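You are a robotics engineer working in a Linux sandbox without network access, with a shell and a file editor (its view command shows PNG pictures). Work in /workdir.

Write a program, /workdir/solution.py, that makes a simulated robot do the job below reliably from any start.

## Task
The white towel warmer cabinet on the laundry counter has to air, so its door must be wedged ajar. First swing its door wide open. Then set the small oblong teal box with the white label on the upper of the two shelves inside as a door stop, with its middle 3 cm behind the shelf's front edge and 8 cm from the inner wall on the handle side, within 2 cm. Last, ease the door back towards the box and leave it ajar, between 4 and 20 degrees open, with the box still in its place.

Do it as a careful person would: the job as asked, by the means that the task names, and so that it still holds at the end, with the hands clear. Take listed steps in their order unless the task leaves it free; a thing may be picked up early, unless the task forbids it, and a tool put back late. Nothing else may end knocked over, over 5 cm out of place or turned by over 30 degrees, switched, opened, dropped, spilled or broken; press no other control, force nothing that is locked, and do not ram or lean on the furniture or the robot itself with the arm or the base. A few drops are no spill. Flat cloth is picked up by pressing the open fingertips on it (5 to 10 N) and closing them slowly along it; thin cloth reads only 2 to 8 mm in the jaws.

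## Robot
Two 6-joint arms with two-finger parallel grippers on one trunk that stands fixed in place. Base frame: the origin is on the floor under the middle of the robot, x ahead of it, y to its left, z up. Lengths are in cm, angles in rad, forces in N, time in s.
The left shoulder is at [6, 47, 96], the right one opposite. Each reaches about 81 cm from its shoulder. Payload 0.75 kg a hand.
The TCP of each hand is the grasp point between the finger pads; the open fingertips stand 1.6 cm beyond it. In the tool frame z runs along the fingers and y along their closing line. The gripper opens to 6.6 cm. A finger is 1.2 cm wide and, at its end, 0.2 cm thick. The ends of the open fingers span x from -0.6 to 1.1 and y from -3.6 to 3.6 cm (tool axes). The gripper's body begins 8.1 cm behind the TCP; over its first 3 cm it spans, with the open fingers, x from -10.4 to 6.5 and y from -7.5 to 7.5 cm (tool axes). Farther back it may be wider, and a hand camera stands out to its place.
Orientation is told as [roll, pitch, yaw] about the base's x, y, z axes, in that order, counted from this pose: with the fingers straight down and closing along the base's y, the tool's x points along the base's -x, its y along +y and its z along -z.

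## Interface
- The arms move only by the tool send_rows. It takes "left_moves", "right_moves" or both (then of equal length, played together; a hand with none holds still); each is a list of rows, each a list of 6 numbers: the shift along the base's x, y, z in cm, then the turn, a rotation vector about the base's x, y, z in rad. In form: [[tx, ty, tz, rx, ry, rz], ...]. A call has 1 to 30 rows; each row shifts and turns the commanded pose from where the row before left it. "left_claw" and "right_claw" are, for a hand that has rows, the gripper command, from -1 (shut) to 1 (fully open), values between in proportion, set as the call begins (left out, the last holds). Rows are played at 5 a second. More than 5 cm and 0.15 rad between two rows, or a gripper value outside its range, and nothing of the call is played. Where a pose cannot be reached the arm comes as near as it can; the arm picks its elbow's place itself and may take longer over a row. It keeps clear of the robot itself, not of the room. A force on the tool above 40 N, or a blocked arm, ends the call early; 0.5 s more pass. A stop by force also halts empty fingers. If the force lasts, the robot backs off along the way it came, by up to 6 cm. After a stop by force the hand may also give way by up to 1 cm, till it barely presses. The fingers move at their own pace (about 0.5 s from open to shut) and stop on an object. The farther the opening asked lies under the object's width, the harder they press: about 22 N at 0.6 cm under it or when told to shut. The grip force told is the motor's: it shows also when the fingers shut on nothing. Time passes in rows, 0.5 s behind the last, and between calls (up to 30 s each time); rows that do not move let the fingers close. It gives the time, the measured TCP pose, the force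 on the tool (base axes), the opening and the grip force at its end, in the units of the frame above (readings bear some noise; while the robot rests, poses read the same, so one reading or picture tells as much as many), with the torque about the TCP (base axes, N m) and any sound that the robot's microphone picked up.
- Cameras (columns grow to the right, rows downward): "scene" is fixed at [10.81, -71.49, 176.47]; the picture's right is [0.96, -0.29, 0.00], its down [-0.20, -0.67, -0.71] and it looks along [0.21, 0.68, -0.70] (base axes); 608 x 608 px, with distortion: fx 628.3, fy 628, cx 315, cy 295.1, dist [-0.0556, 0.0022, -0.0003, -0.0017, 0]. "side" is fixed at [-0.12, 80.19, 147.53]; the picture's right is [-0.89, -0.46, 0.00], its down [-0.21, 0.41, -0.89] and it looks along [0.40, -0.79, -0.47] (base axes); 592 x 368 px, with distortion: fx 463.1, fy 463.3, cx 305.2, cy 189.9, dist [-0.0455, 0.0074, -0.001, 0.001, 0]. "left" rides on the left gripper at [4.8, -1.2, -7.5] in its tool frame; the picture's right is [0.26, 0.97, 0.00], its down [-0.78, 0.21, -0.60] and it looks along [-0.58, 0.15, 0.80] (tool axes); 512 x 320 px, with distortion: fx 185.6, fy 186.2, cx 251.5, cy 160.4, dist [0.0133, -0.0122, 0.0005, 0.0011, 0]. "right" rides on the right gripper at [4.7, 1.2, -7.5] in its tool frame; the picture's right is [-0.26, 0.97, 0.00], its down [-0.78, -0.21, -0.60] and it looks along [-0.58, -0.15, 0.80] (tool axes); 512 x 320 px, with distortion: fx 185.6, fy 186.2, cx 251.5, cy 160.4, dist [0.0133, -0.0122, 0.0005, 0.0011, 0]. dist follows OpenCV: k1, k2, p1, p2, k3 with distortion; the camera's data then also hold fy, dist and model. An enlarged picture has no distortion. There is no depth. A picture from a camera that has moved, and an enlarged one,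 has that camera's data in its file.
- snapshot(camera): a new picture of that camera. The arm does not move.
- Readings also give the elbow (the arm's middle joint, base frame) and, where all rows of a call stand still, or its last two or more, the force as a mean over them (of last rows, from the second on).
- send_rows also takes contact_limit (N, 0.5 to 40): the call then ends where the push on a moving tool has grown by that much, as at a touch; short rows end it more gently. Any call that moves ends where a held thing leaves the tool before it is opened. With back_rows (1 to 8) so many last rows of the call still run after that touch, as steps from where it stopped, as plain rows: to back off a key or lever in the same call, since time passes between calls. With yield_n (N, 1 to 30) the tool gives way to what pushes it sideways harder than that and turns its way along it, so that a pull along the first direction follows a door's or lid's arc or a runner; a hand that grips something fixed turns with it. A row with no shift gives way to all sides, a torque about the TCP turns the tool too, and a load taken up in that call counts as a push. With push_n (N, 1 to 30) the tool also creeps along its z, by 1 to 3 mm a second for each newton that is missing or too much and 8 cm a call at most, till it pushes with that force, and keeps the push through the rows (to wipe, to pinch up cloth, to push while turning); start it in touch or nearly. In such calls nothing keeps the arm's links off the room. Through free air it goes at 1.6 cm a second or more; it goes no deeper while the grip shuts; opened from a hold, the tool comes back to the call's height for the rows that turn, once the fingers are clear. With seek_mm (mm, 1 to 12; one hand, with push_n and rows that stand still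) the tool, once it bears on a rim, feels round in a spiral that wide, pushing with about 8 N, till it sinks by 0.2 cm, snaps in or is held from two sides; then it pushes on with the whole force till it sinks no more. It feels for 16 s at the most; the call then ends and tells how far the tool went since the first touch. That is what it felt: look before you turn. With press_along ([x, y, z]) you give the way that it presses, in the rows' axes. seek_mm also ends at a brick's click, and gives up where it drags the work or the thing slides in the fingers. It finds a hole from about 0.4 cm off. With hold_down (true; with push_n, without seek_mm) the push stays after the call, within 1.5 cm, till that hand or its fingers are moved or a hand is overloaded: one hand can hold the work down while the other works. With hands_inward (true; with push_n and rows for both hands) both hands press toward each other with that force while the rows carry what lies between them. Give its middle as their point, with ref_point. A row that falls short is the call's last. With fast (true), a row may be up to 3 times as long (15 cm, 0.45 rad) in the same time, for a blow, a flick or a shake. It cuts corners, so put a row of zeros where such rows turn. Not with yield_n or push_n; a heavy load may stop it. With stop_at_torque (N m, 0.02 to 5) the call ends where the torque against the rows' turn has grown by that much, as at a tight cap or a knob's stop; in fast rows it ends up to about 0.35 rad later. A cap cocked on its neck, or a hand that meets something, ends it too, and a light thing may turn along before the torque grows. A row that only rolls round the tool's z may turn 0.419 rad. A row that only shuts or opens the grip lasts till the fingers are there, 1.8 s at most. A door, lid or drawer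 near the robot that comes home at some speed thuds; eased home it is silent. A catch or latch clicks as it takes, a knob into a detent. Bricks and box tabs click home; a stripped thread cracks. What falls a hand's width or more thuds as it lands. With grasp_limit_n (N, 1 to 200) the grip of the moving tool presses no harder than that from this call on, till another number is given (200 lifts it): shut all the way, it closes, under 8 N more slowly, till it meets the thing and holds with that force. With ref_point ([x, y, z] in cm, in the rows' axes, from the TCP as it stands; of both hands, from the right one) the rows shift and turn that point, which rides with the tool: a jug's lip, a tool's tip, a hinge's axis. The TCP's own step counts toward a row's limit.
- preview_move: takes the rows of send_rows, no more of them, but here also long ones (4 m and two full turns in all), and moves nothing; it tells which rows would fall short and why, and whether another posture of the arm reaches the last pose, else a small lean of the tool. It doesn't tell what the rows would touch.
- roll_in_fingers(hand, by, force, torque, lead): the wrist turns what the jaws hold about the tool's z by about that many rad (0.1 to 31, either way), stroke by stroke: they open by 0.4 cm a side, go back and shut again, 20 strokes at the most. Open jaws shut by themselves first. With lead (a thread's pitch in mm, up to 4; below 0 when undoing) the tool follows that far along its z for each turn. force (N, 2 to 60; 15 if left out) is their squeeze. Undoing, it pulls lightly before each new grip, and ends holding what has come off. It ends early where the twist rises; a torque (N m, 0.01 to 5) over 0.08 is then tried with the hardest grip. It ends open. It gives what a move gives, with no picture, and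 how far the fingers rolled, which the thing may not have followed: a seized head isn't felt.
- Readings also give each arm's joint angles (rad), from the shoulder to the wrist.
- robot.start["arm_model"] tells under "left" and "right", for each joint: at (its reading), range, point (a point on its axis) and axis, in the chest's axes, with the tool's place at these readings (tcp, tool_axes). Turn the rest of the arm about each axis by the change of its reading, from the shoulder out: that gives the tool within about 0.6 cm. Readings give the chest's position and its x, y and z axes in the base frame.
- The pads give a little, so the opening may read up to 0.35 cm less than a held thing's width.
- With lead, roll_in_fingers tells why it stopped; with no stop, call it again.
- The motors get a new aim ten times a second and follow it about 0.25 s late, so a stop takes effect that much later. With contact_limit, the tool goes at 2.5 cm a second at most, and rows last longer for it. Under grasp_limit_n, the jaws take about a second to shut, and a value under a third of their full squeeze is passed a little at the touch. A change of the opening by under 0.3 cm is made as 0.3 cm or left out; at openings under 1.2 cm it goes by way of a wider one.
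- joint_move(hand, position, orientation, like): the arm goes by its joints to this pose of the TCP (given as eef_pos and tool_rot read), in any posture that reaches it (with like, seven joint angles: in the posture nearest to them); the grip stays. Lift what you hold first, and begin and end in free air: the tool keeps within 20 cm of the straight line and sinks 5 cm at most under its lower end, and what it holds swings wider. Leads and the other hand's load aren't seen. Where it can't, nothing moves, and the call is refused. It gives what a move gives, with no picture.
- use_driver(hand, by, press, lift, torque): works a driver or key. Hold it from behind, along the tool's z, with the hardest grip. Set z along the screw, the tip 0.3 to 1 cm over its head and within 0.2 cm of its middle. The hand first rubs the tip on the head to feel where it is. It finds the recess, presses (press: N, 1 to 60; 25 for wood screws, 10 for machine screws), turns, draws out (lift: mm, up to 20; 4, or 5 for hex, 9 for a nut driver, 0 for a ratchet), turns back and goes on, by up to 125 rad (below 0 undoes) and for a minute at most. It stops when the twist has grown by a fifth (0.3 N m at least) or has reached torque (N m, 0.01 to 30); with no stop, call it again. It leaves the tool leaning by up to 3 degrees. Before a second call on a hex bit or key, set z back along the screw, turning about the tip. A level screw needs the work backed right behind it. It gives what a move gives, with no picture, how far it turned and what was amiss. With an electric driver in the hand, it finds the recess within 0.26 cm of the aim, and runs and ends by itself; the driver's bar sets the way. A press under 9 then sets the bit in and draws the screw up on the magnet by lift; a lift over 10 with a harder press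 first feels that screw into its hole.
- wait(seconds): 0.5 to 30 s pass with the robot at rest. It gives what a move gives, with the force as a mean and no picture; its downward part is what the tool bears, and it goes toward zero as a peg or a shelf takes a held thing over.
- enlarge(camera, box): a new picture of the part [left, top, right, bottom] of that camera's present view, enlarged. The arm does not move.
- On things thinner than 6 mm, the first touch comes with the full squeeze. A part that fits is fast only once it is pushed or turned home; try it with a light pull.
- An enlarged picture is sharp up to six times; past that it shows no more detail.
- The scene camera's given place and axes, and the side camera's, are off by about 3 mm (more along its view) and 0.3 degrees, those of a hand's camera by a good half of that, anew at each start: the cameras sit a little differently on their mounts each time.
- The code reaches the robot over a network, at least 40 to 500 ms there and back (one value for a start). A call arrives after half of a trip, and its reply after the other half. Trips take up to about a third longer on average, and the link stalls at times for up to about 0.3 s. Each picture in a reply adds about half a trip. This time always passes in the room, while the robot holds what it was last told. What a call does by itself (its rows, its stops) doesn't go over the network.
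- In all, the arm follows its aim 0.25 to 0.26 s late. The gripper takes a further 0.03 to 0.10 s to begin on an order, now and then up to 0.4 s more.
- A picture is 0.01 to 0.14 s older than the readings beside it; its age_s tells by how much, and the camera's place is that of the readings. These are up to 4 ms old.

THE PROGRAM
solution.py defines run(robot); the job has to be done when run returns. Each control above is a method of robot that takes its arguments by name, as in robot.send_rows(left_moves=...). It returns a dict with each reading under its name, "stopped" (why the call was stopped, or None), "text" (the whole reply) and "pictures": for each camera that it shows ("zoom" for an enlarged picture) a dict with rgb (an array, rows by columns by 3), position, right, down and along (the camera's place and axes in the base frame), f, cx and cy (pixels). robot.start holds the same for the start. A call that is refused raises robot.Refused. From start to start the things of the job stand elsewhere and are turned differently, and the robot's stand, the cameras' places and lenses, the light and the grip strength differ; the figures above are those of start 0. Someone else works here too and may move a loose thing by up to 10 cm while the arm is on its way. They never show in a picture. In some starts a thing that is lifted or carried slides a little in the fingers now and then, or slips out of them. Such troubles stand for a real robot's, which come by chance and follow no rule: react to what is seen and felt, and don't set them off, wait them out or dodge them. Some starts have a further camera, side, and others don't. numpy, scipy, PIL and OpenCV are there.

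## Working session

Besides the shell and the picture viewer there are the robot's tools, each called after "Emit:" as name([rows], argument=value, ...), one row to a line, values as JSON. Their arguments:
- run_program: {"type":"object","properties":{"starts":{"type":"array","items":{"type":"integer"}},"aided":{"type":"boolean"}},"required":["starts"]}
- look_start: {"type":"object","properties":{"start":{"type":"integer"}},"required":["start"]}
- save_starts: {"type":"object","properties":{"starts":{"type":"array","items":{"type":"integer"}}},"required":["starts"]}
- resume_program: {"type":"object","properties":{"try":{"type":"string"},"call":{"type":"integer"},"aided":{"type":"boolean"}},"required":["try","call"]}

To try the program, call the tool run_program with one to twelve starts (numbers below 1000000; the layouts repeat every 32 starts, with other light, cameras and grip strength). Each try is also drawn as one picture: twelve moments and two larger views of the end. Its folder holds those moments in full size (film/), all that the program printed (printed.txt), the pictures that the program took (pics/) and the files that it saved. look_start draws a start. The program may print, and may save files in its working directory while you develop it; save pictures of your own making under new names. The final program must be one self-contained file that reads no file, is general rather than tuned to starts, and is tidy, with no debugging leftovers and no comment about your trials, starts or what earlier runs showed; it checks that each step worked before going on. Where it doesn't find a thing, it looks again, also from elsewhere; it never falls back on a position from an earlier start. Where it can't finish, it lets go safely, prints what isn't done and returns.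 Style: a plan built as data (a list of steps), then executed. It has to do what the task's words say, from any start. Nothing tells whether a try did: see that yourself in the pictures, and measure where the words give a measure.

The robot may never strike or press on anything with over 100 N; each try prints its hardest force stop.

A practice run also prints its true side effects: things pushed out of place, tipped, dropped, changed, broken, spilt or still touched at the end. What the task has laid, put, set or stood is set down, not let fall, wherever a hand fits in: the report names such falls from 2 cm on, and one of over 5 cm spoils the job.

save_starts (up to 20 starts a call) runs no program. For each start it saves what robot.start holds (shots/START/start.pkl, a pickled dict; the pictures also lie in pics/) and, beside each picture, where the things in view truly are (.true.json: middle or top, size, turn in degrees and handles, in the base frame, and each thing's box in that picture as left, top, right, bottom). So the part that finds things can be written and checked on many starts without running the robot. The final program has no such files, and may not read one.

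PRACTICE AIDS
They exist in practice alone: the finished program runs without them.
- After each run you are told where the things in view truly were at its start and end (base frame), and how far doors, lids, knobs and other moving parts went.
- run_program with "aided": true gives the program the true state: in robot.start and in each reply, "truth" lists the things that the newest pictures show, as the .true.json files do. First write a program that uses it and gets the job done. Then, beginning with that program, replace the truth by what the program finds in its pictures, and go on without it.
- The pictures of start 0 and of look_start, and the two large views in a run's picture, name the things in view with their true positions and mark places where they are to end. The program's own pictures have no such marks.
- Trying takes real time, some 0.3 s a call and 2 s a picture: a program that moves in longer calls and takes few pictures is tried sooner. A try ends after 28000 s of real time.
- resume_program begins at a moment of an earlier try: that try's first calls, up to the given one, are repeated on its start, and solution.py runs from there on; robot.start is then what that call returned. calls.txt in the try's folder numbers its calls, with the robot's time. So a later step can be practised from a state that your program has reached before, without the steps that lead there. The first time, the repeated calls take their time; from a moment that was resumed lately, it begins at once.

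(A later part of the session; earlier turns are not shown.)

```bash
cd /workdir; ls; diff -r src src_bak3; wc -l src/*.py; cat mklib.sh mkdev.sh
```

```text
build.sh
dev.py
ed.py
hd.py
lib.py
mkdev.sh
mklib.sh
mont.py
o1.py
o2.py
o3.py
o4.py
o5.py
o6.py
o7.py
o8.py
pics
pr.sh
q1.py
q2.py
q3.py
q4.py
rstat.py
runs
shots
show.py
showlog.py
sim.py
solution.py
src
src_bak1
src_bak2
src_bak3
start0
summ.py
t1.py
t10.py
t11.py
t12.py
t13.py
t14.py
t15.py
t16.py
t17.py
t18.py
t19.py
t2.py
t20.py
t3.py
t4.py
t5.py
t6.py
t7.py
t8.py
t9.py
v
vis.py
diff -r src/d_plan.py src_bak3/d_plan.py
11,13d10
< # The turns that leave the box's shape as it is; the first two keep its top up.
< BOX_TURNS = pose(turn=[rot(0, roll) @ rot(2, flip) for roll, flip in options(np.arange(4) * np.pi / 2, (0, np.pi)).T])
< 
82c79
<     return options((27, 33, 37.5), (99, 111.5), (0, 0.6), np.arange(-75, 76, 25) * DEG,
---
>     return options((27, 33, 39), (99, 111.5), (0, 0.6), np.arange(-75, 76, 25) * DEG,
163c160
<     along, up, dip = options((-3.6, -3.0, -2.2, 0.0, 2.2), (-0.2, 0.6), np.r_[-30:1:10, 25:50:5, 60:121:15] * DEG)
---
>     along, up, dip = options((-3.6, -3.0, -2.2, 0.0, 2.2), (-0.2, 0.6), np.r_[25:50:5, 60:121:15] * DEG)
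212,213c209
<     Grasps that will set the box down top up come first. Of these, one that also serves on the
<     shelf comes before one that can only lay the box down better.
---
>     A grasp that also serves on the shelf comes first, then one that can lay the box down better.
216c212,213
<     for turns, places in itertools.product((BOX_TURNS[:2], BOX_TURNS), ([BOX_GOAL], COUNTER_PLACES)):
---
>     turns = [pose(turn=rot(2, flip) @ rot(0, roll)) for flip, roll in options((0, np.pi), np.arange(4) * np.pi / 2).T]
>     for places in ([BOX_GOAL], COUNTER_PLACES):
diff -r src/e_see.py src_bak3/e_see.py
362c362
<     return box if merit > SEEN and view.traced(box, rim) > 0.66 else None
---
>     return box if merit > SEEN and view.traced(box, rim) > 0.75 else None
395,405d394
< 
< 
< def turn_to_top(views, box):
<     """For a box that stands on its end, the frame whose z points to the red stripe that tops its label."""
<     band = options([-BOX_SIZE[0] / 2], np.arange(-1.8, 2, 0.6), np.arange(1.5, 2.8, 0.2)).T
< 
<     def redness(view, frame):
<         red = np.log((view.rgb[..., 0] + 20) / (view.rgb[..., 1] + 20)) * (view.hidden == 0)
<         return np.median(view.read(red, apply(frame, band)).reshape(7, -1), 0).max()
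< 
<     return max(box @ BOX_TURNS[::2], key=lambda frame: sum(redness(view, frame) for view in views))
diff -r src/g_job.py src_bak3/g_job.py
171,172d170
<                     if abs(self.box[2, 0]) > 0.7:
<                         self.box = turn_to_top(views, self.box)
Only in src: x_end.py
   46 src/a_head.py
   88 src/b_geom.py
  157 src/c_arm.py
  229 src/d_plan.py
  427 src/e_see.py
  124 src/f_rig.py
  414 src/g_job.py
   69 src/x_dev.py
   23 src/x_drop.py
   21 src/x_end.py
   73 src/x_exp.py
   34 src/x_held.py
   21 src/x_slide.py
 1726 total
cd /workdir; cat src/a_head.py src/b_geom.py src/c_arm.py src/d_plan.py src/e_see.py src/f_rig.py src/g_job.py > lib.py
cd /workdir; sh mklib.sh; (cat lib.py; echo; echo "NO_SIDE=${1:-0}"; cat src/x_dev.py; echo; [ -n "$2" ] && cat src/$2) > solution.py; python -c "import ast;ast.parse(open('solution.py').read())"
```

```bash
cd /workdir; cat src/a_head.py src/b_geom.py src/c_arm.py src/d_plan.py
```

```text
"""Wedges the towel warmer's door ajar with the teal box.

The cabinet, its door and the box are found by fitting their shapes to the edges and colours in
the pictures. The cabinet in a hand's own picture also shows where that hand truly is, which
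corrects the soft arm's readings. PLAN, at the end, lists the steps; run() carries them out.

Lengths are in cm and angles in rad. The cabinet's frame has its origin on the floor under
the door's hinge, x into the cabinet, y towards the hinge side and z up.
"""
import itertools
from collections import namedtuple
from functools import cached_property

import cv2
import numpy as np
from scipy.optimize import least_squares
from scipy.spatial.transform import Rotation

DEG = np.pi / 180
HANDS = ("left", "right")
OTHER = {"left": "right", "right": "left"}

# The cabinet's shape and what stands round it, as (low corner, high corner) in its frame.
DOOR = ((0.0, -41.8, 87.1), (2.6, 0.2, 114.9))
BODY = ((3.3, -41.8, 86.9), (30.9, 0.3, 114.9))
PLINTH = ((1.5, -41.3, 82.2), (29.5, -0.3, 86.9))
MOUTH = ((-38.8, 89.7), (-2.8, 112.1))
RIM = ((-40.4, 87.9), (-1.2, 113.9))
SHELF_FRONT, SHELF_Z = 3.9, 100.8
SHELF = ((SHELF_FRONT, MOUTH[0][0], SHELF_Z - 1.2), (28.0, MOUTH[1][0], SHELF_Z))
HANDLE = np.array([-4.0, -38.3, 101.0])
COUNTER_Z = 81.0
COUNTER = ((-23.5, -200.0, 0.0), (35.0, 4.3, COUNTER_Z))
WALLS = (((-31.5, 7.7, 0.0), (200.0, 25.0, 250.0)),
         ((34.5, -200.0, 0.0), (200.0, 25.0, 250.0)),
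         ((-200.0, 7.7, 0.0), (-105.0, 25.0, 250.0)),
         ((-5.0, 25.0, 0.0), (200.0, 150.0, 250.0)),
         ((0.0, -200.0, 150.0), (35.0, 7.7, 250.0)))
BOX_SIZE = np.array([11.0, 5.6, 5.5])
BOX = (-BOX_SIZE / 2, BOX_SIZE / 2)

# What the task asks for: the box's middle in the cabinet's frame, and the door's angles.
BOX_GOAL = np.array([SHELF_FRONT + 3.0, MOUTH[0][0] + 8.0, SHELF_Z + BOX_SIZE[2] / 2])
WIDE, AJAR = 96 * DEG, 11 * DEG


# ---------------------------------------------------------------- geometry

def options(*values):
    """All combinations of the values, one array for each kind."""
    return np.array(list(itertools.product(*values)), float).T


def rot(axis, angle):
    """Rotation matrices about the axis 0, 1 or 2, for one angle or an array of them."""
    angle = np.asarray(angle, float)
    i, j = (axis + 1) % 3, (axis + 2) % 3
    m = np.zeros(angle.shape + (3, 3))
    m[..., axis, axis] = 1
    m[..., i, i] = m[..., j, j] = np.cos(angle)
    m[..., j, i] = np.sin(angle)
    m[..., i, j] = -np.sin(angle)
    return m


def pose(place=(0, 0, 0), turn=np.eye(3)):
    """4 x 4 poses from places and rotation matrices."""
    place, turn = np.asarray(place, float), np.asarray(turn, float)
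    m = np.zeros(np.broadcast_shapes(place.shape[:-1], turn.shape[:-2]) + (4, 4))
    m[..., :3, :3], m[..., :3, 3], m[..., 3, 3] = turn, place, 1
    return m


def apply(frame, points):
    return np.asarray(points, float) @ np.swapaxes(frame[..., :3, :3], -1, -2) + (
        frame[..., None, :3, 3] if frame.ndim > 2 else frame[:3, 3])


def inv(frame):
    return np.linalg.inv(frame)


def shifted(frame, shift):
    """The pose moved along the base's axes."""
    return pose(shift) @ frame


def backed(tool, distance):
    """The tool's pose drawn back along its fingers."""
    return tool @ pose((0, 0, -distance))


def moved(frame, parameters):
    """The pose shifted and then turned about its own origin, by rows of six numbers."""
    turn = Rotation.from_rotvec(parameters[..., 3:6]).as_matrix()
    return pose(frame[:3, 3] + parameters[..., :3], turn @ frame[:3, :3])


def change(a, b):
    """The six numbers that move pose a to pose b."""
    turn = Rotation.from_matrix(b[..., :3, :3] @ np.swapaxes(a[..., :3, :3], -1, -2))
    return np.concatenate([b[..., :3, 3] - a[..., :3, 3], turn.as_rotvec()], -1)


def apart(a, b):
    """How far two poses are apart, with a turn of 10 degrees counted as about 2 cm."""
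    gap = change(a, b)
    return max(np.linalg.norm(gap[:3]), 12 * np.linalg.norm(gap[3:]))


def wrap(angle):
    return (angle + np.pi) % (2 * np.pi) - np.pi


def aim(heading, dip, roll=0.0):
    """Tool axes with the fingers pointing along a heading and dipping below the level."""
    return rot(2, heading) @ rot(1, np.pi / 2 + np.asarray(dip)) @ rot(2, roll)


def line(a, b, count):
    return moved(a, np.outer(np.linspace(0, 1, count), change(a, b)))


def door_frame(cabinet, angle):
    return cabinet @ pose(turn=rot(2, -np.asarray(angle)))


def box_distance(points, frame, corners):
    """Signed distance of points from a block that is given by two corners in a frame."""
    low, high = np.asarray(corners, float)
    d = np.abs(apply(inv(frame), points) - (low + high) / 2) - (high - low) / 2
    return np.linalg.norm(np.maximum(d, 0), axis=-1) + np.minimum(d.max(-1), 0)


# ---------------------------------------------------------------- the arms' model

UPPER_ARM = np.array([6.0, 0.0, 30.0])
FOREARM, HAND_LENGTH, JAW_OPEN = 30.0, 20.0, 6.6
JOINT_LOW = np.array([-2.9, -1.65, 0.42, -2.85, 0.2, -2.85])
JOINT_HIGH = np.array([2.9, 1.15, 2.95, 2.85, 2.1, 2.85])
ROBOT_BLOCKS = (((-25.0, -66.0, 0.0), (22.0, 66.0, 84.0)), ((-24.0, -9.0, 0.0), (0.0, 9.0, 200.0)))

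# Balls (x, y, z, radius) that cover the upper arm, the forearm and the hand.
UPPER_BALLS = [(0, y, 3, 3.2) for y in (-2.7, 2.7)] + [(0, 0, z, 3) for z in range(8, 27, 3)] + [
    (x, y, 30, 3) for x in (0.5, 6) for y in (-3, 3)]
FORE_BALLS = [(0, y, 3, 3) for y in (-2.5, 2.5)] + [(0, 0, z, 3) for z in (8, 11, 14, 18)] + [
    (0, y, z, 3) for z in (22, 26, 30) for y in (-2, 2)]
PALM_BALLS = [(-1, 0, -16, 4), (-1, 0, -12, 4), (-6, 0, -12, 2.2), (-8.6, -1, -11.3, 2.5),
              (-8.6, 1, -11.3, 2.5), (4.8, -1, -8, 1.9), (4.8, 1, -8, 1.9)] + [
    (-0.3, y, -9.5, 2.6) for y in (-5.6, -2.8, 0, 2.8, 5.6)]
FINGER_BALLS = [(-0.9, 1.9, -5.8, 1.9), (0.9, 1.9, -5.8, 1.9), (0, 1.4, -3.3, 1.5),
                (0.1, 1.0, -1.6, 1.1), (0.2, 0.6, -0.2, 0.8), (0.25, 0.15, 1.15, 0.5)]
HAND_FROM = len(UPPER_BALLS) + len(FORE_BALLS)
FINGERS_FROM = HAND_FROM + len(PALM_BALLS)
LOAD_FROM = FINGERS_FROM + 2 * len(FINGER_BALLS)


class Arm:
    """Kinematics of one arm. Both arms' joints count in the right arm's senses."""

    def __init__(self, hand, start):
        model = start["arm_model"][hand]
        self.hand = hand
        self.mount = self.shoulder = np.add(model["point"][1], start["chest position"])
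        sense = np.sign(model["axis"][0][2])
        self.senses = np.array([sense, 1, 1, sense, 1, sense])
        self.offsets, self.sightings, self.load = np.zeros(6), [], []

    def joints(self, reading):
        return np.delete(reading[self.hand + "_joint angles"], 2) * self.senses + self.offsets

    def calibrate(self, q, tool, weight):
        """Learns how the joints lie off their readings, from where the tool was seen to be at q."""
        elsewhere = [(r, t, 0.95 * w) for r, t, w in self.sightings if np.linalg.norm(change(t, tool)[:3]) > 2.5]
        self.sightings = elsewhere + [(q - self.offsets, tool, weight)]
        reads, tools, weights = map(np.array, zip(*self.sightings))
        likely = np.r_[np.array([1.5, 1, 1.2, 4, 2.5, 2.5]) * DEG, 0.5, 0.5, 0.5]

        def misfit(x):
            model = shifted(self.links(reads + x[:6])[2], self.mount + x[6:] - self.shoulder)
            return np.r_[(change(model, tools) * np.outer(weights, [4, 4, 4, 130, 130, 130])).ravel(), x / likely]

        x = least_squares(misfit, np.zeros(9), x_scale=likely, loss="soft_l1").x
        self.offsets, self.shoulder = x[:6], self.mount + x[6:]

    def links(self, q):
        """Poses of the upper arm, the forearm and the tool."""
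        q = np.moveaxis(np.asarray(q), -1, 0)
        upper = pose(self.shoulder, rot(2, q[0]) @ rot(1, q[1]))
        fore = upper @ pose(UPPER_ARM, rot(1, q[2]))
        wrist = fore @ pose((0, 0, FOREARM), rot(2, q[3]) @ rot(1, q[4]) @ rot(2, q[5]))
        return upper, fore, wrist @ pose((0, 0, HAND_LENGTH))

    def solve(self, tool):
        """Joint angles for tool poses, and their room to the limits (below 0: out of reach)."""
        w = tool[..., :3, 3] - HAND_LENGTH * tool[..., :3, 2] - self.shoulder
        out, span = np.hypot(w[..., 0], w[..., 1]), np.linalg.norm(w, axis=-1)
        length, lean = np.linalg.norm(UPPER_ARM), np.arctan2(UPPER_ARM[0], UPPER_ARM[2])
        bend = np.arccos(np.clip((span ** 2 - length ** 2 - FOREARM ** 2) / (2 * length * FOREARM), -1, 1))
        waist = np.arctan2(w[..., 1], w[..., 0])
        lift = np.arctan2(out, w[..., 2]) - lean - np.arctan2(
            FOREARM * np.sin(bend), length + FOREARM * np.cos(bend))
        m = np.swapaxes(rot(2, waist) @ rot(1, lift + bend + lean), -1, -2) @ tool[..., :3, :3]
        q = np.stack([waist, lift, bend + lean, np.arctan2(m[..., 1, 2], m[..., 0, 2]),
                      np.arccos(np.clip(m[..., 2, 2], -1, 1)), np.arctan2(m[..., 2, 1], -m[..., 2, 0])], -1)
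        return q, self.room(q)

    def room(self, q):
        wrist = apply(self.links(q)[1], [(0, 0, FOREARM)]).reshape(np.shape(q)[:-1] + (3,)) - self.shoulder
        out = wrist[..., 0] * np.cos(q[..., 0]) + wrist[..., 1] * np.sin(q[..., 0])
        return np.minimum(np.minimum(q - JOINT_LOW, JOINT_HIGH - q).min(-1), (out - 4) / 20)

    def balls(self, q, opening):
        """Middles and radii of the balls that cover the arm, for an array of postures."""
        fingers = [(x, s * (y + opening / 2), z, r) for s in (-1, 1) for x, y, z, r in FINGER_BALLS]
        parts = [np.array(p, float) for p in (UPPER_BALLS, FORE_BALLS, PALM_BALLS + fingers + self.load)]
        middles = [apply(f, p[:, :3]) for f, p in zip(self.links(np.atleast_2d(q)), parts)]
        return np.concatenate(middles, 1), np.concatenate([p[:, 3] for p in parts])

    def blocks(self, q):
        """The arm as an obstacle to the other one."""
        return list(zip(self.links(q), (((-3, -6, 0), (9, 6, 33)), ((-3, -5, 0), (3, 5, 33)),
                                        ((-11, -8, -20), (6.5, 8, 1.6)))))

    def gaps(self, q, opening, blocks, own=True):
        """Each ball's distance from the blocks and, with own, the hand's from its own arm."""
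        middles, radii = self.balls(q, opening)
        gap = np.min([box_distance(middles, *block) for block in blocks], 0)
        if own:
            for block in ((self.links(np.atleast_2d(q))[0], ((-2, -3, 0), (2, 3, 30))),
                          (pose(self.shoulder), ((-7, -7, -15), (7, 7, 4)))):
                gap[:, HAND_FROM:] = np.minimum(gap[:, HAND_FROM:], box_distance(middles[:, HAND_FROM:], *block))
        return gap - radii


def joint_span(a, b):
    """How far two postures are apart; the wrist's joints count for less."""
    return np.linalg.norm((b - a) * (1.0, 1.0, 0.8, 0.35, 0.45, 0.25), axis=-1)


def find_route(start, goal, slack, rng):
    """Joint postures from start to goal along which slack(postures) stays at 0 or more."""
    def walk(a, b):
        return np.linspace(a, b, int(joint_span(a, b) / 0.025) + 2)

    def free(a, b):
        return slack(walk(a, b)).min() >= 0

    def grow(tree, target, reach):
        nodes, parents = tree
        near = int(np.argmin(joint_span(np.array(nodes), target)))
        share = min(1.0, reach / max(joint_span(nodes[near], target), 1e-9))
        steps = walk(nodes[near], nodes[near] + share * (target - nodes[near]))
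        blocked = np.flatnonzero(slack(steps) < 0)
        last = blocked[0] - 1 if len(blocked) else len(steps) - 1
        if last > 0:
            nodes.append(steps[last])
            parents.append(near)
        return last > 0, share == 1.0 and not len(blocked)

    def branch(tree):
        nodes, parents = tree
        index, chain = len(nodes) - 1, []
        while index >= 0:
            chain.append(nodes[index])
            index = parents[index]
        return chain

    if free(start, goal):
        return np.array([start, goal])
    trees = ([start], [-1]), ([goal], [-1])
    for turn in range(2500):
        own, other = trees[turn % 2], trees[1 - turn % 2]
        target = rng.uniform(JOINT_LOW, JOINT_HIGH)
        if turn % 8 < 6:
            centre = start + rng.uniform() * (goal - start)
            target = np.clip(centre + rng.normal(0, 0.6, 6), JOINT_LOW, JOINT_HIGH)
        if grow(own, target, 0.5)[0] and grow(other, own[0][-1], np.inf)[1]:
            break
    else:
        return None
    route = np.array(branch(trees[0])[::-1] + branch(trees[1])[1:])
    for _ in range(150):
        along = np.r_[0, np.cumsum(joint_span(route[:-1], route[1:]))]
        cut = np.sort(rng.uniform(-0.1, 1.1, 2).clip(0, 1)) * along[-1]
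        a, b = np.array([np.interp(cut, along, joint) for joint in route.T]).T
        if ((along > cut[0]) & (along < cut[1])).any() and free(a, b):
            route = np.vstack([route[along < cut[0]], a, b, route[along > cut[1]]])
    return route


# ---------------------------------------------------------------- choosing poses

HANDLE_BLOCK = ((-4.6, -39.0, 95.0), (0.0, -37.6, 107.0))
CLUTTER = (COUNTER[0], (*COUNTER[1][:2], COUNTER_Z + 6))
CASING = ((BODY[0], (BODY[1][0], MOUTH[0][0], BODY[1][2])), ((BODY[0][0], MOUTH[1][0], BODY[0][2]), BODY[1]),
          ((*BODY[0][:2], MOUTH[1][1]), BODY[1]))
SILL = (BODY[0], (*BODY[1][:2], MOUTH[0][1]))
COUNTER_PLACES = [(-14, y, COUNTER_Z + BOX_SIZE[2] / 2) for y in (-44, -36, -28)]
LEAD_IN = 7 * DEG

# The turns that leave the box's shape as it is; the first two keep its top up.
BOX_TURNS = pose(turn=[rot(0, roll) @ rot(2, flip) for roll, flip in options(np.arange(4) * np.pi / 2, (0, np.pi)).T])

# Where a hand looks from: its place, heading and dip in the cabinet's frame.
SHELF_LOOKOUT = (BOX_GOAL + (-23, 0, 6), 0.0, 38 * DEG)
GAP_LOOKOUT = (np.array([-9.0, -52.0, 109.0]), 60 * DEG, 40 * DEG)
BOX_LOOKOUTS = [(np.array([-24.0, y, 104.0]), 0.0, 68 * DEG) for y in (-42, -22, -62)] + [SHELF_LOOKOUT]

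# Margins in cm: the least that will do, and one that needs no bettering.
SAFE, GOOD = 1.2, 3.0


def room_blocks(cabinet, solids=(BODY, COUNTER)):
    """What the arms keep clear of, as (frame, corners)."""
    return [(cabinet, c) for c in (*solids, PLINTH, *WALLS)] + [(np.eye(4), c) for c in ROBOT_BLOCKS]


def door_blocks(cabinet, angle):
    return [(door_frame(cabinet, angle), c) for c in (DOOR, HANDLE_BLOCK)]


def rate(arm, tools, opening, blocks, touched=()):
    """Margin of tool poses: the lesser of their clearance and their room in the joints, in cm.

    The fingers may come near the blocks in touched; their load is left out. Also gives the joint angles.
    """
    q, room = arm.solve(tools)
    margin = np.where(room > 0, SAFE + 10 * room, 10 * room)
    reached = room > 0
    if reached.any():
        gap = arm.gaps(q[reached], opening, blocks)[:, :LOAD_FROM].min(1)
        middles, radii = arm.balls(q[reached], opening)
        for block in touched:
            gap = np.minimum(gap, (box_distance(middles, *block) - radii)[:, :FINGERS_FROM].min(1))
        margin[reached] = np.minimum(margin[reached], gap)
    return margin, q


def rate_stages(arm, stages):
    """Margins [stage, candidate] of moves through stages (tools, opening, blocks, touched)."""
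    margins, postures = zip(*(rate(arm, *stage) for stage in stages))
    margins = np.array(margins)
    margins[1:][np.abs(np.diff(postures, axis=0)).max(-1) > 2.0] = -1
    return margins


def handle_grasps():
    """Tool poses on the handle in the door's frame, and a penalty for the slanting ones."""
    heading, dip = options(np.arange(-30, 51, 10) * DEG, np.arange(20, 56, 5) * DEG)
    return pose(HANDLE + (0.2, 0, 0), aim(heading, dip)), np.abs(heading) + np.abs(dip - 30 * DEG)


def plan_pull(arms, cabinet, angles, blocks):
    """For each of the angles the best (margin, hand, grasp) to pull the door there by its handle."""
    grasps, penalty = handle_grasps()
    best = [(-np.inf, None, None)] * len(angles)
    for hand, arm in arms.items():
        near = backed(grasps, 7)
        stages = [(door_frame(cabinet, a) @ grasps, 1.0, blocks, door_blocks(cabinet, a)) for a in angles]
        held = np.minimum.accumulate(rate_stages(arm, stages))
        away = np.array([rate(arm, door_frame(cabinet, a) @ near, JAW_OPEN,
                              blocks + door_blocks(cabinet, a))[0] for a in angles])
        for k, margin in enumerate(np.minimum(held, np.minimum(away, away[0]))):
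            n = np.argmax(np.minimum(margin, GOOD) - 0.5 * penalty)
            if margin[n] > best[k][0]:
                best[k] = (margin[n], hand, grasps[n])
    return best


def push_styles():
    """Ways to hold the shut fingers against the door: radius, height, follow, slant, dip, roll."""
    return options((27, 33, 37.5), (99, 111.5), (0, 0.6), np.arange(-75, 76, 25) * DEG,
                   np.array([15, 35, 55, 75, 90]) * DEG, np.array([-90, 0, 90]) * DEG).T


def push_poses(arm, cabinet, angle, styles, opening_it):
    """Tool poses in which the shut fingers just touch the door's inner or outer face."""
    radius, height, follow, slant, dip, roll = styles.T
    door = door_frame(cabinet, angle)
    side, face = (1, DOOR[1][0]) if opening_it else (-1, DOOR[0][0])
    place = apply(door, np.stack([np.full_like(radius, face), -radius, height], 1))
    bearing = np.arctan2(*(place - arm.shoulder).T[1::-1])
    halfway = apply(door_frame(cabinet, 55 * DEG), HANDLE) - arm.shoulder
    with_door = np.arctan2(halfway[1], halfway[0]) + 55 * DEG - angle
    turn = aim(bearing + follow * wrap(with_door - bearing) + slant, dip, roll)
    fingers = np.array([(x, s * y, z, r) for s in (-1, 1) for x, y, z, r in FINGER_BALLS])
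    tools = pose(place + 6 * side * door[:3, 0], turn)
    for _ in range(4):
        gap = (box_distance(apply(tools, fingers[:, :3]), door, DOOR) - fingers[:, 3]).min(1)
        tools[:, :3, 3] -= side * gap[:, None] * door[:3, 0]
    return tools


def rate_pushes(arm, cabinet, angles, opening_it, blocks):
    """Margins [angle, style] while pushing, and where the hand waits just off the door."""
    styles = push_styles()
    lead = -LEAD_IN if opening_it else LEAD_IN
    stages, off = [], []
    for angle in angles:
        door, handle = door_blocks(cabinet, angle)
        tools = push_poses(arm, cabinet, angle, styles, opening_it)
        stages.append((tools, 0.0, blocks + [handle], [door]))
        tools = push_poses(arm, cabinet, angle + lead, styles, opening_it)
        off.append(rate(arm, tools, 0.0, blocks + [door, handle])[0])
    return rate_stages(arm, stages), np.array(off)


def plan_push(arms, cabinet, start, goal, blocks):
    """The best (margin, hand, style, angle) for a push from start to goal, or for its first part."""
    angles = np.linspace(start, goal, int(abs(goal - start) / (7 * DEG)) + 2)
    styles = push_styles()
    rated = {hand: rate_pushes(arm, cabinet, angles, goal > start, blocks) for hand, arm in arms.items()}

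    def best(first, last):
        found = []
        for hand, (on, off) in rated.items():
            margin = np.minimum(on[first:last + 1].min(0), np.minimum(off[first], off[last]))
            n = np.argmax(np.minimum(margin, GOOD + 1) + 0.2 * on[first:last + 1].mean(0).clip(max=6))
            found.append((margin[n], hand, styles[n], angles[last]))
        return max(found, key=lambda f: f[0])

    last = len(angles) - 1
    whole = best(0, last)
    parts = [(min(best(0, k)[0], best(k, last)[0]), k) for k in range(1, last)]
    if whole[0] >= GOOD - 0.5 or not parts or whole[0] >= max(parts)[0] - 0.5:
        return whole
    return best(0, max(parts)[1])


def plan_rest(arm, q, blocks, keep_off):
    """A folded tool pose near the posture q, clear of the blocks and well away from those in keep_off."""
    postures = options(np.arange(-120, 121, 10) * DEG, np.arange(-1.0, 0.1, 0.25), (1.2, 1.6, 2.0, 2.4),
                       (0, q[3].clip(-1.5, 1.5)), (0.8, 1.3, 1.8), (0, q[5].clip(-1.5, 1.5))).T
    postures = postures[arm.room(postures) > 0.15]
    gap = np.minimum(arm.gaps(postures, JAW_OPEN, blocks).min(1), 5)
    away = np.minimum(arm.gaps(postures, JAW_OPEN, keep_off, False).min(1), 14)
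    return arm.links(postures[np.argmax(3 * gap + away - 3 * joint_span(postures, q))])[2]


def plan_look(arms, cabinet, lookout, blocks):
    """The best (margin, hand, tool) to look from about a place, heading and dip in the cabinet's frame."""
    place, heading, dip = lookout
    swerve, up, ahead = options(np.arange(-30, 31, 15) * DEG, (0, 3), (-3, 0, 3))
    tools = cabinet @ pose(place + np.stack([ahead, 0 * up, up], 1), aim(heading + swerve, dip))
    penalty = np.abs(swerve) + 0.03 * (np.abs(ahead) + up)
    margins = {hand: np.minimum(rate(arm, tools, JAW_OPEN, blocks)[0], GOOD) - penalty for hand, arm in arms.items()}
    hand = max(margins, key=lambda h: margins[h].max())
    return margins[hand].max(), hand, tools[margins[hand].argmax()]


def box_grasps():
    """Tool poses on the box in its frame, and a penalty for the shallow and the less handy ones."""
    along, up, dip = options((-3.6, -3.0, -2.2, 0.0, 2.2), (-0.2, 0.6), np.r_[-30:1:10, 25:50:5, 60:121:15] * DEG)
    grasps = pose(np.stack([along, 0 * up, up], 1), aim(0, dip))
    palm = np.array(PALM_BALLS)
    free = (box_distance(apply(grasps, palm[:, :3]), np.eye(4), BOX) - palm[:, 3]).min(1) > 1.5
    return grasps[free], (0.03 * np.abs(along) + 0.3 * up + 0.3 * np.abs(dip - 32 * DEG))[free]


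def squared(grasp):
    """The grasp as it is once the pads have drawn the box to their middle and lie flat on it."""
    return pose(grasp[:3, 3] * (1, 0, 1), aim(0, np.arctan2(-grasp[2, 2], grasp[0, 2])))


def way_out(cabinet, box):
    """The shifts that take the box from where it rests into free air."""
    depth, _, height = apply(inv(cabinet), box[:3, 3])
    if height < MOUTH[0][1]:
        return [np.array([0, 0, 4.0])]
    return [np.array([0, 0, 2.3]), cabinet[:3, :3] @ (-6.5 - depth, 0, 2.3)]


def rate_handling(arm, cabinet, angle, box, grasps):
    """Margins for taking the box from a pose, or for leaving it there, with each of the grasps."""
    tools = box @ grasps
    blocks = room_blocks(cabinet, CASING) + door_blocks(cabinet, angle)
    floors = [(cabinet, c) for c in (COUNTER, SILL, SHELF)]
    stages = [backed(tools, 9), tools] + [shifted(tools, shift) for shift in way_out(cabinet, box)]
    return rate_stages(arm, [(stage, JAW_OPEN, blocks, floors) for stage in stages]).min(0)


def resting_poses(cabinet, places):
    """Box poses at the places in the cabinet's frame; the straight ones first."""
    return np.array([cabinet @ pose(place, rot(2, (yaw + flip) * DEG))
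                     for yaw in (0, -5, 5, -10, 10) for place in places for flip in (0, 180)])


def plan_set_down(arm, cabinet, angle, grasps, boxes):
    """For each grasp the best margin for leaving the box in one of the poses, and that pose.

    A nearly straight elbow is avoided, as the joints' friction then reads as a large force.
    """
    margins = np.array([rate_handling(arm, cabinet, angle, box, grasps) for box in boxes])
    stretch = (1.0 - arm.solve(boxes[:, None] @ grasps)[0][..., 2]).clip(0)
    best = np.argmax(np.minimum(margins, 2.0) - 2.5 * stretch - 0.3 * np.linspace(0, 1, len(boxes))[:, None], 0)
    return margins[best, np.arange(len(grasps))], boxes[best]


def plan_pick(arms, cabinet, angle, box):
    """The best (margin, hand, box, grasp), with the box's frame turned to suit the grasp.

    Grasps that will set the box down top up come first. Of these, one that also serves on the
    shelf comes before one that can only lay the box down better.
    """
    grasps, penalty = box_grasps()
    for turns, places in itertools.product((BOX_TURNS[:2], BOX_TURNS), ([BOX_GOAL], COUNTER_PLACES)):
        found = []
        for hand, arm in arms.items():
            leaving = plan_set_down(arm, cabinet, angle, grasps, resting_poses(cabinet, places))[0]
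            for turn in turns:
                margin = np.minimum(rate_handling(arm, cabinet, angle, box @ turn, grasps), leaving)
                merit = np.minimum(margin, 2.2) - penalty
                found.append((merit.max(), margin[merit.argmax()], hand, box @ turn, grasps[merit.argmax()]))
        best = max(found, key=lambda f: f[0])[1:]
        if best[0] >= SAFE:
            break
    return best
```

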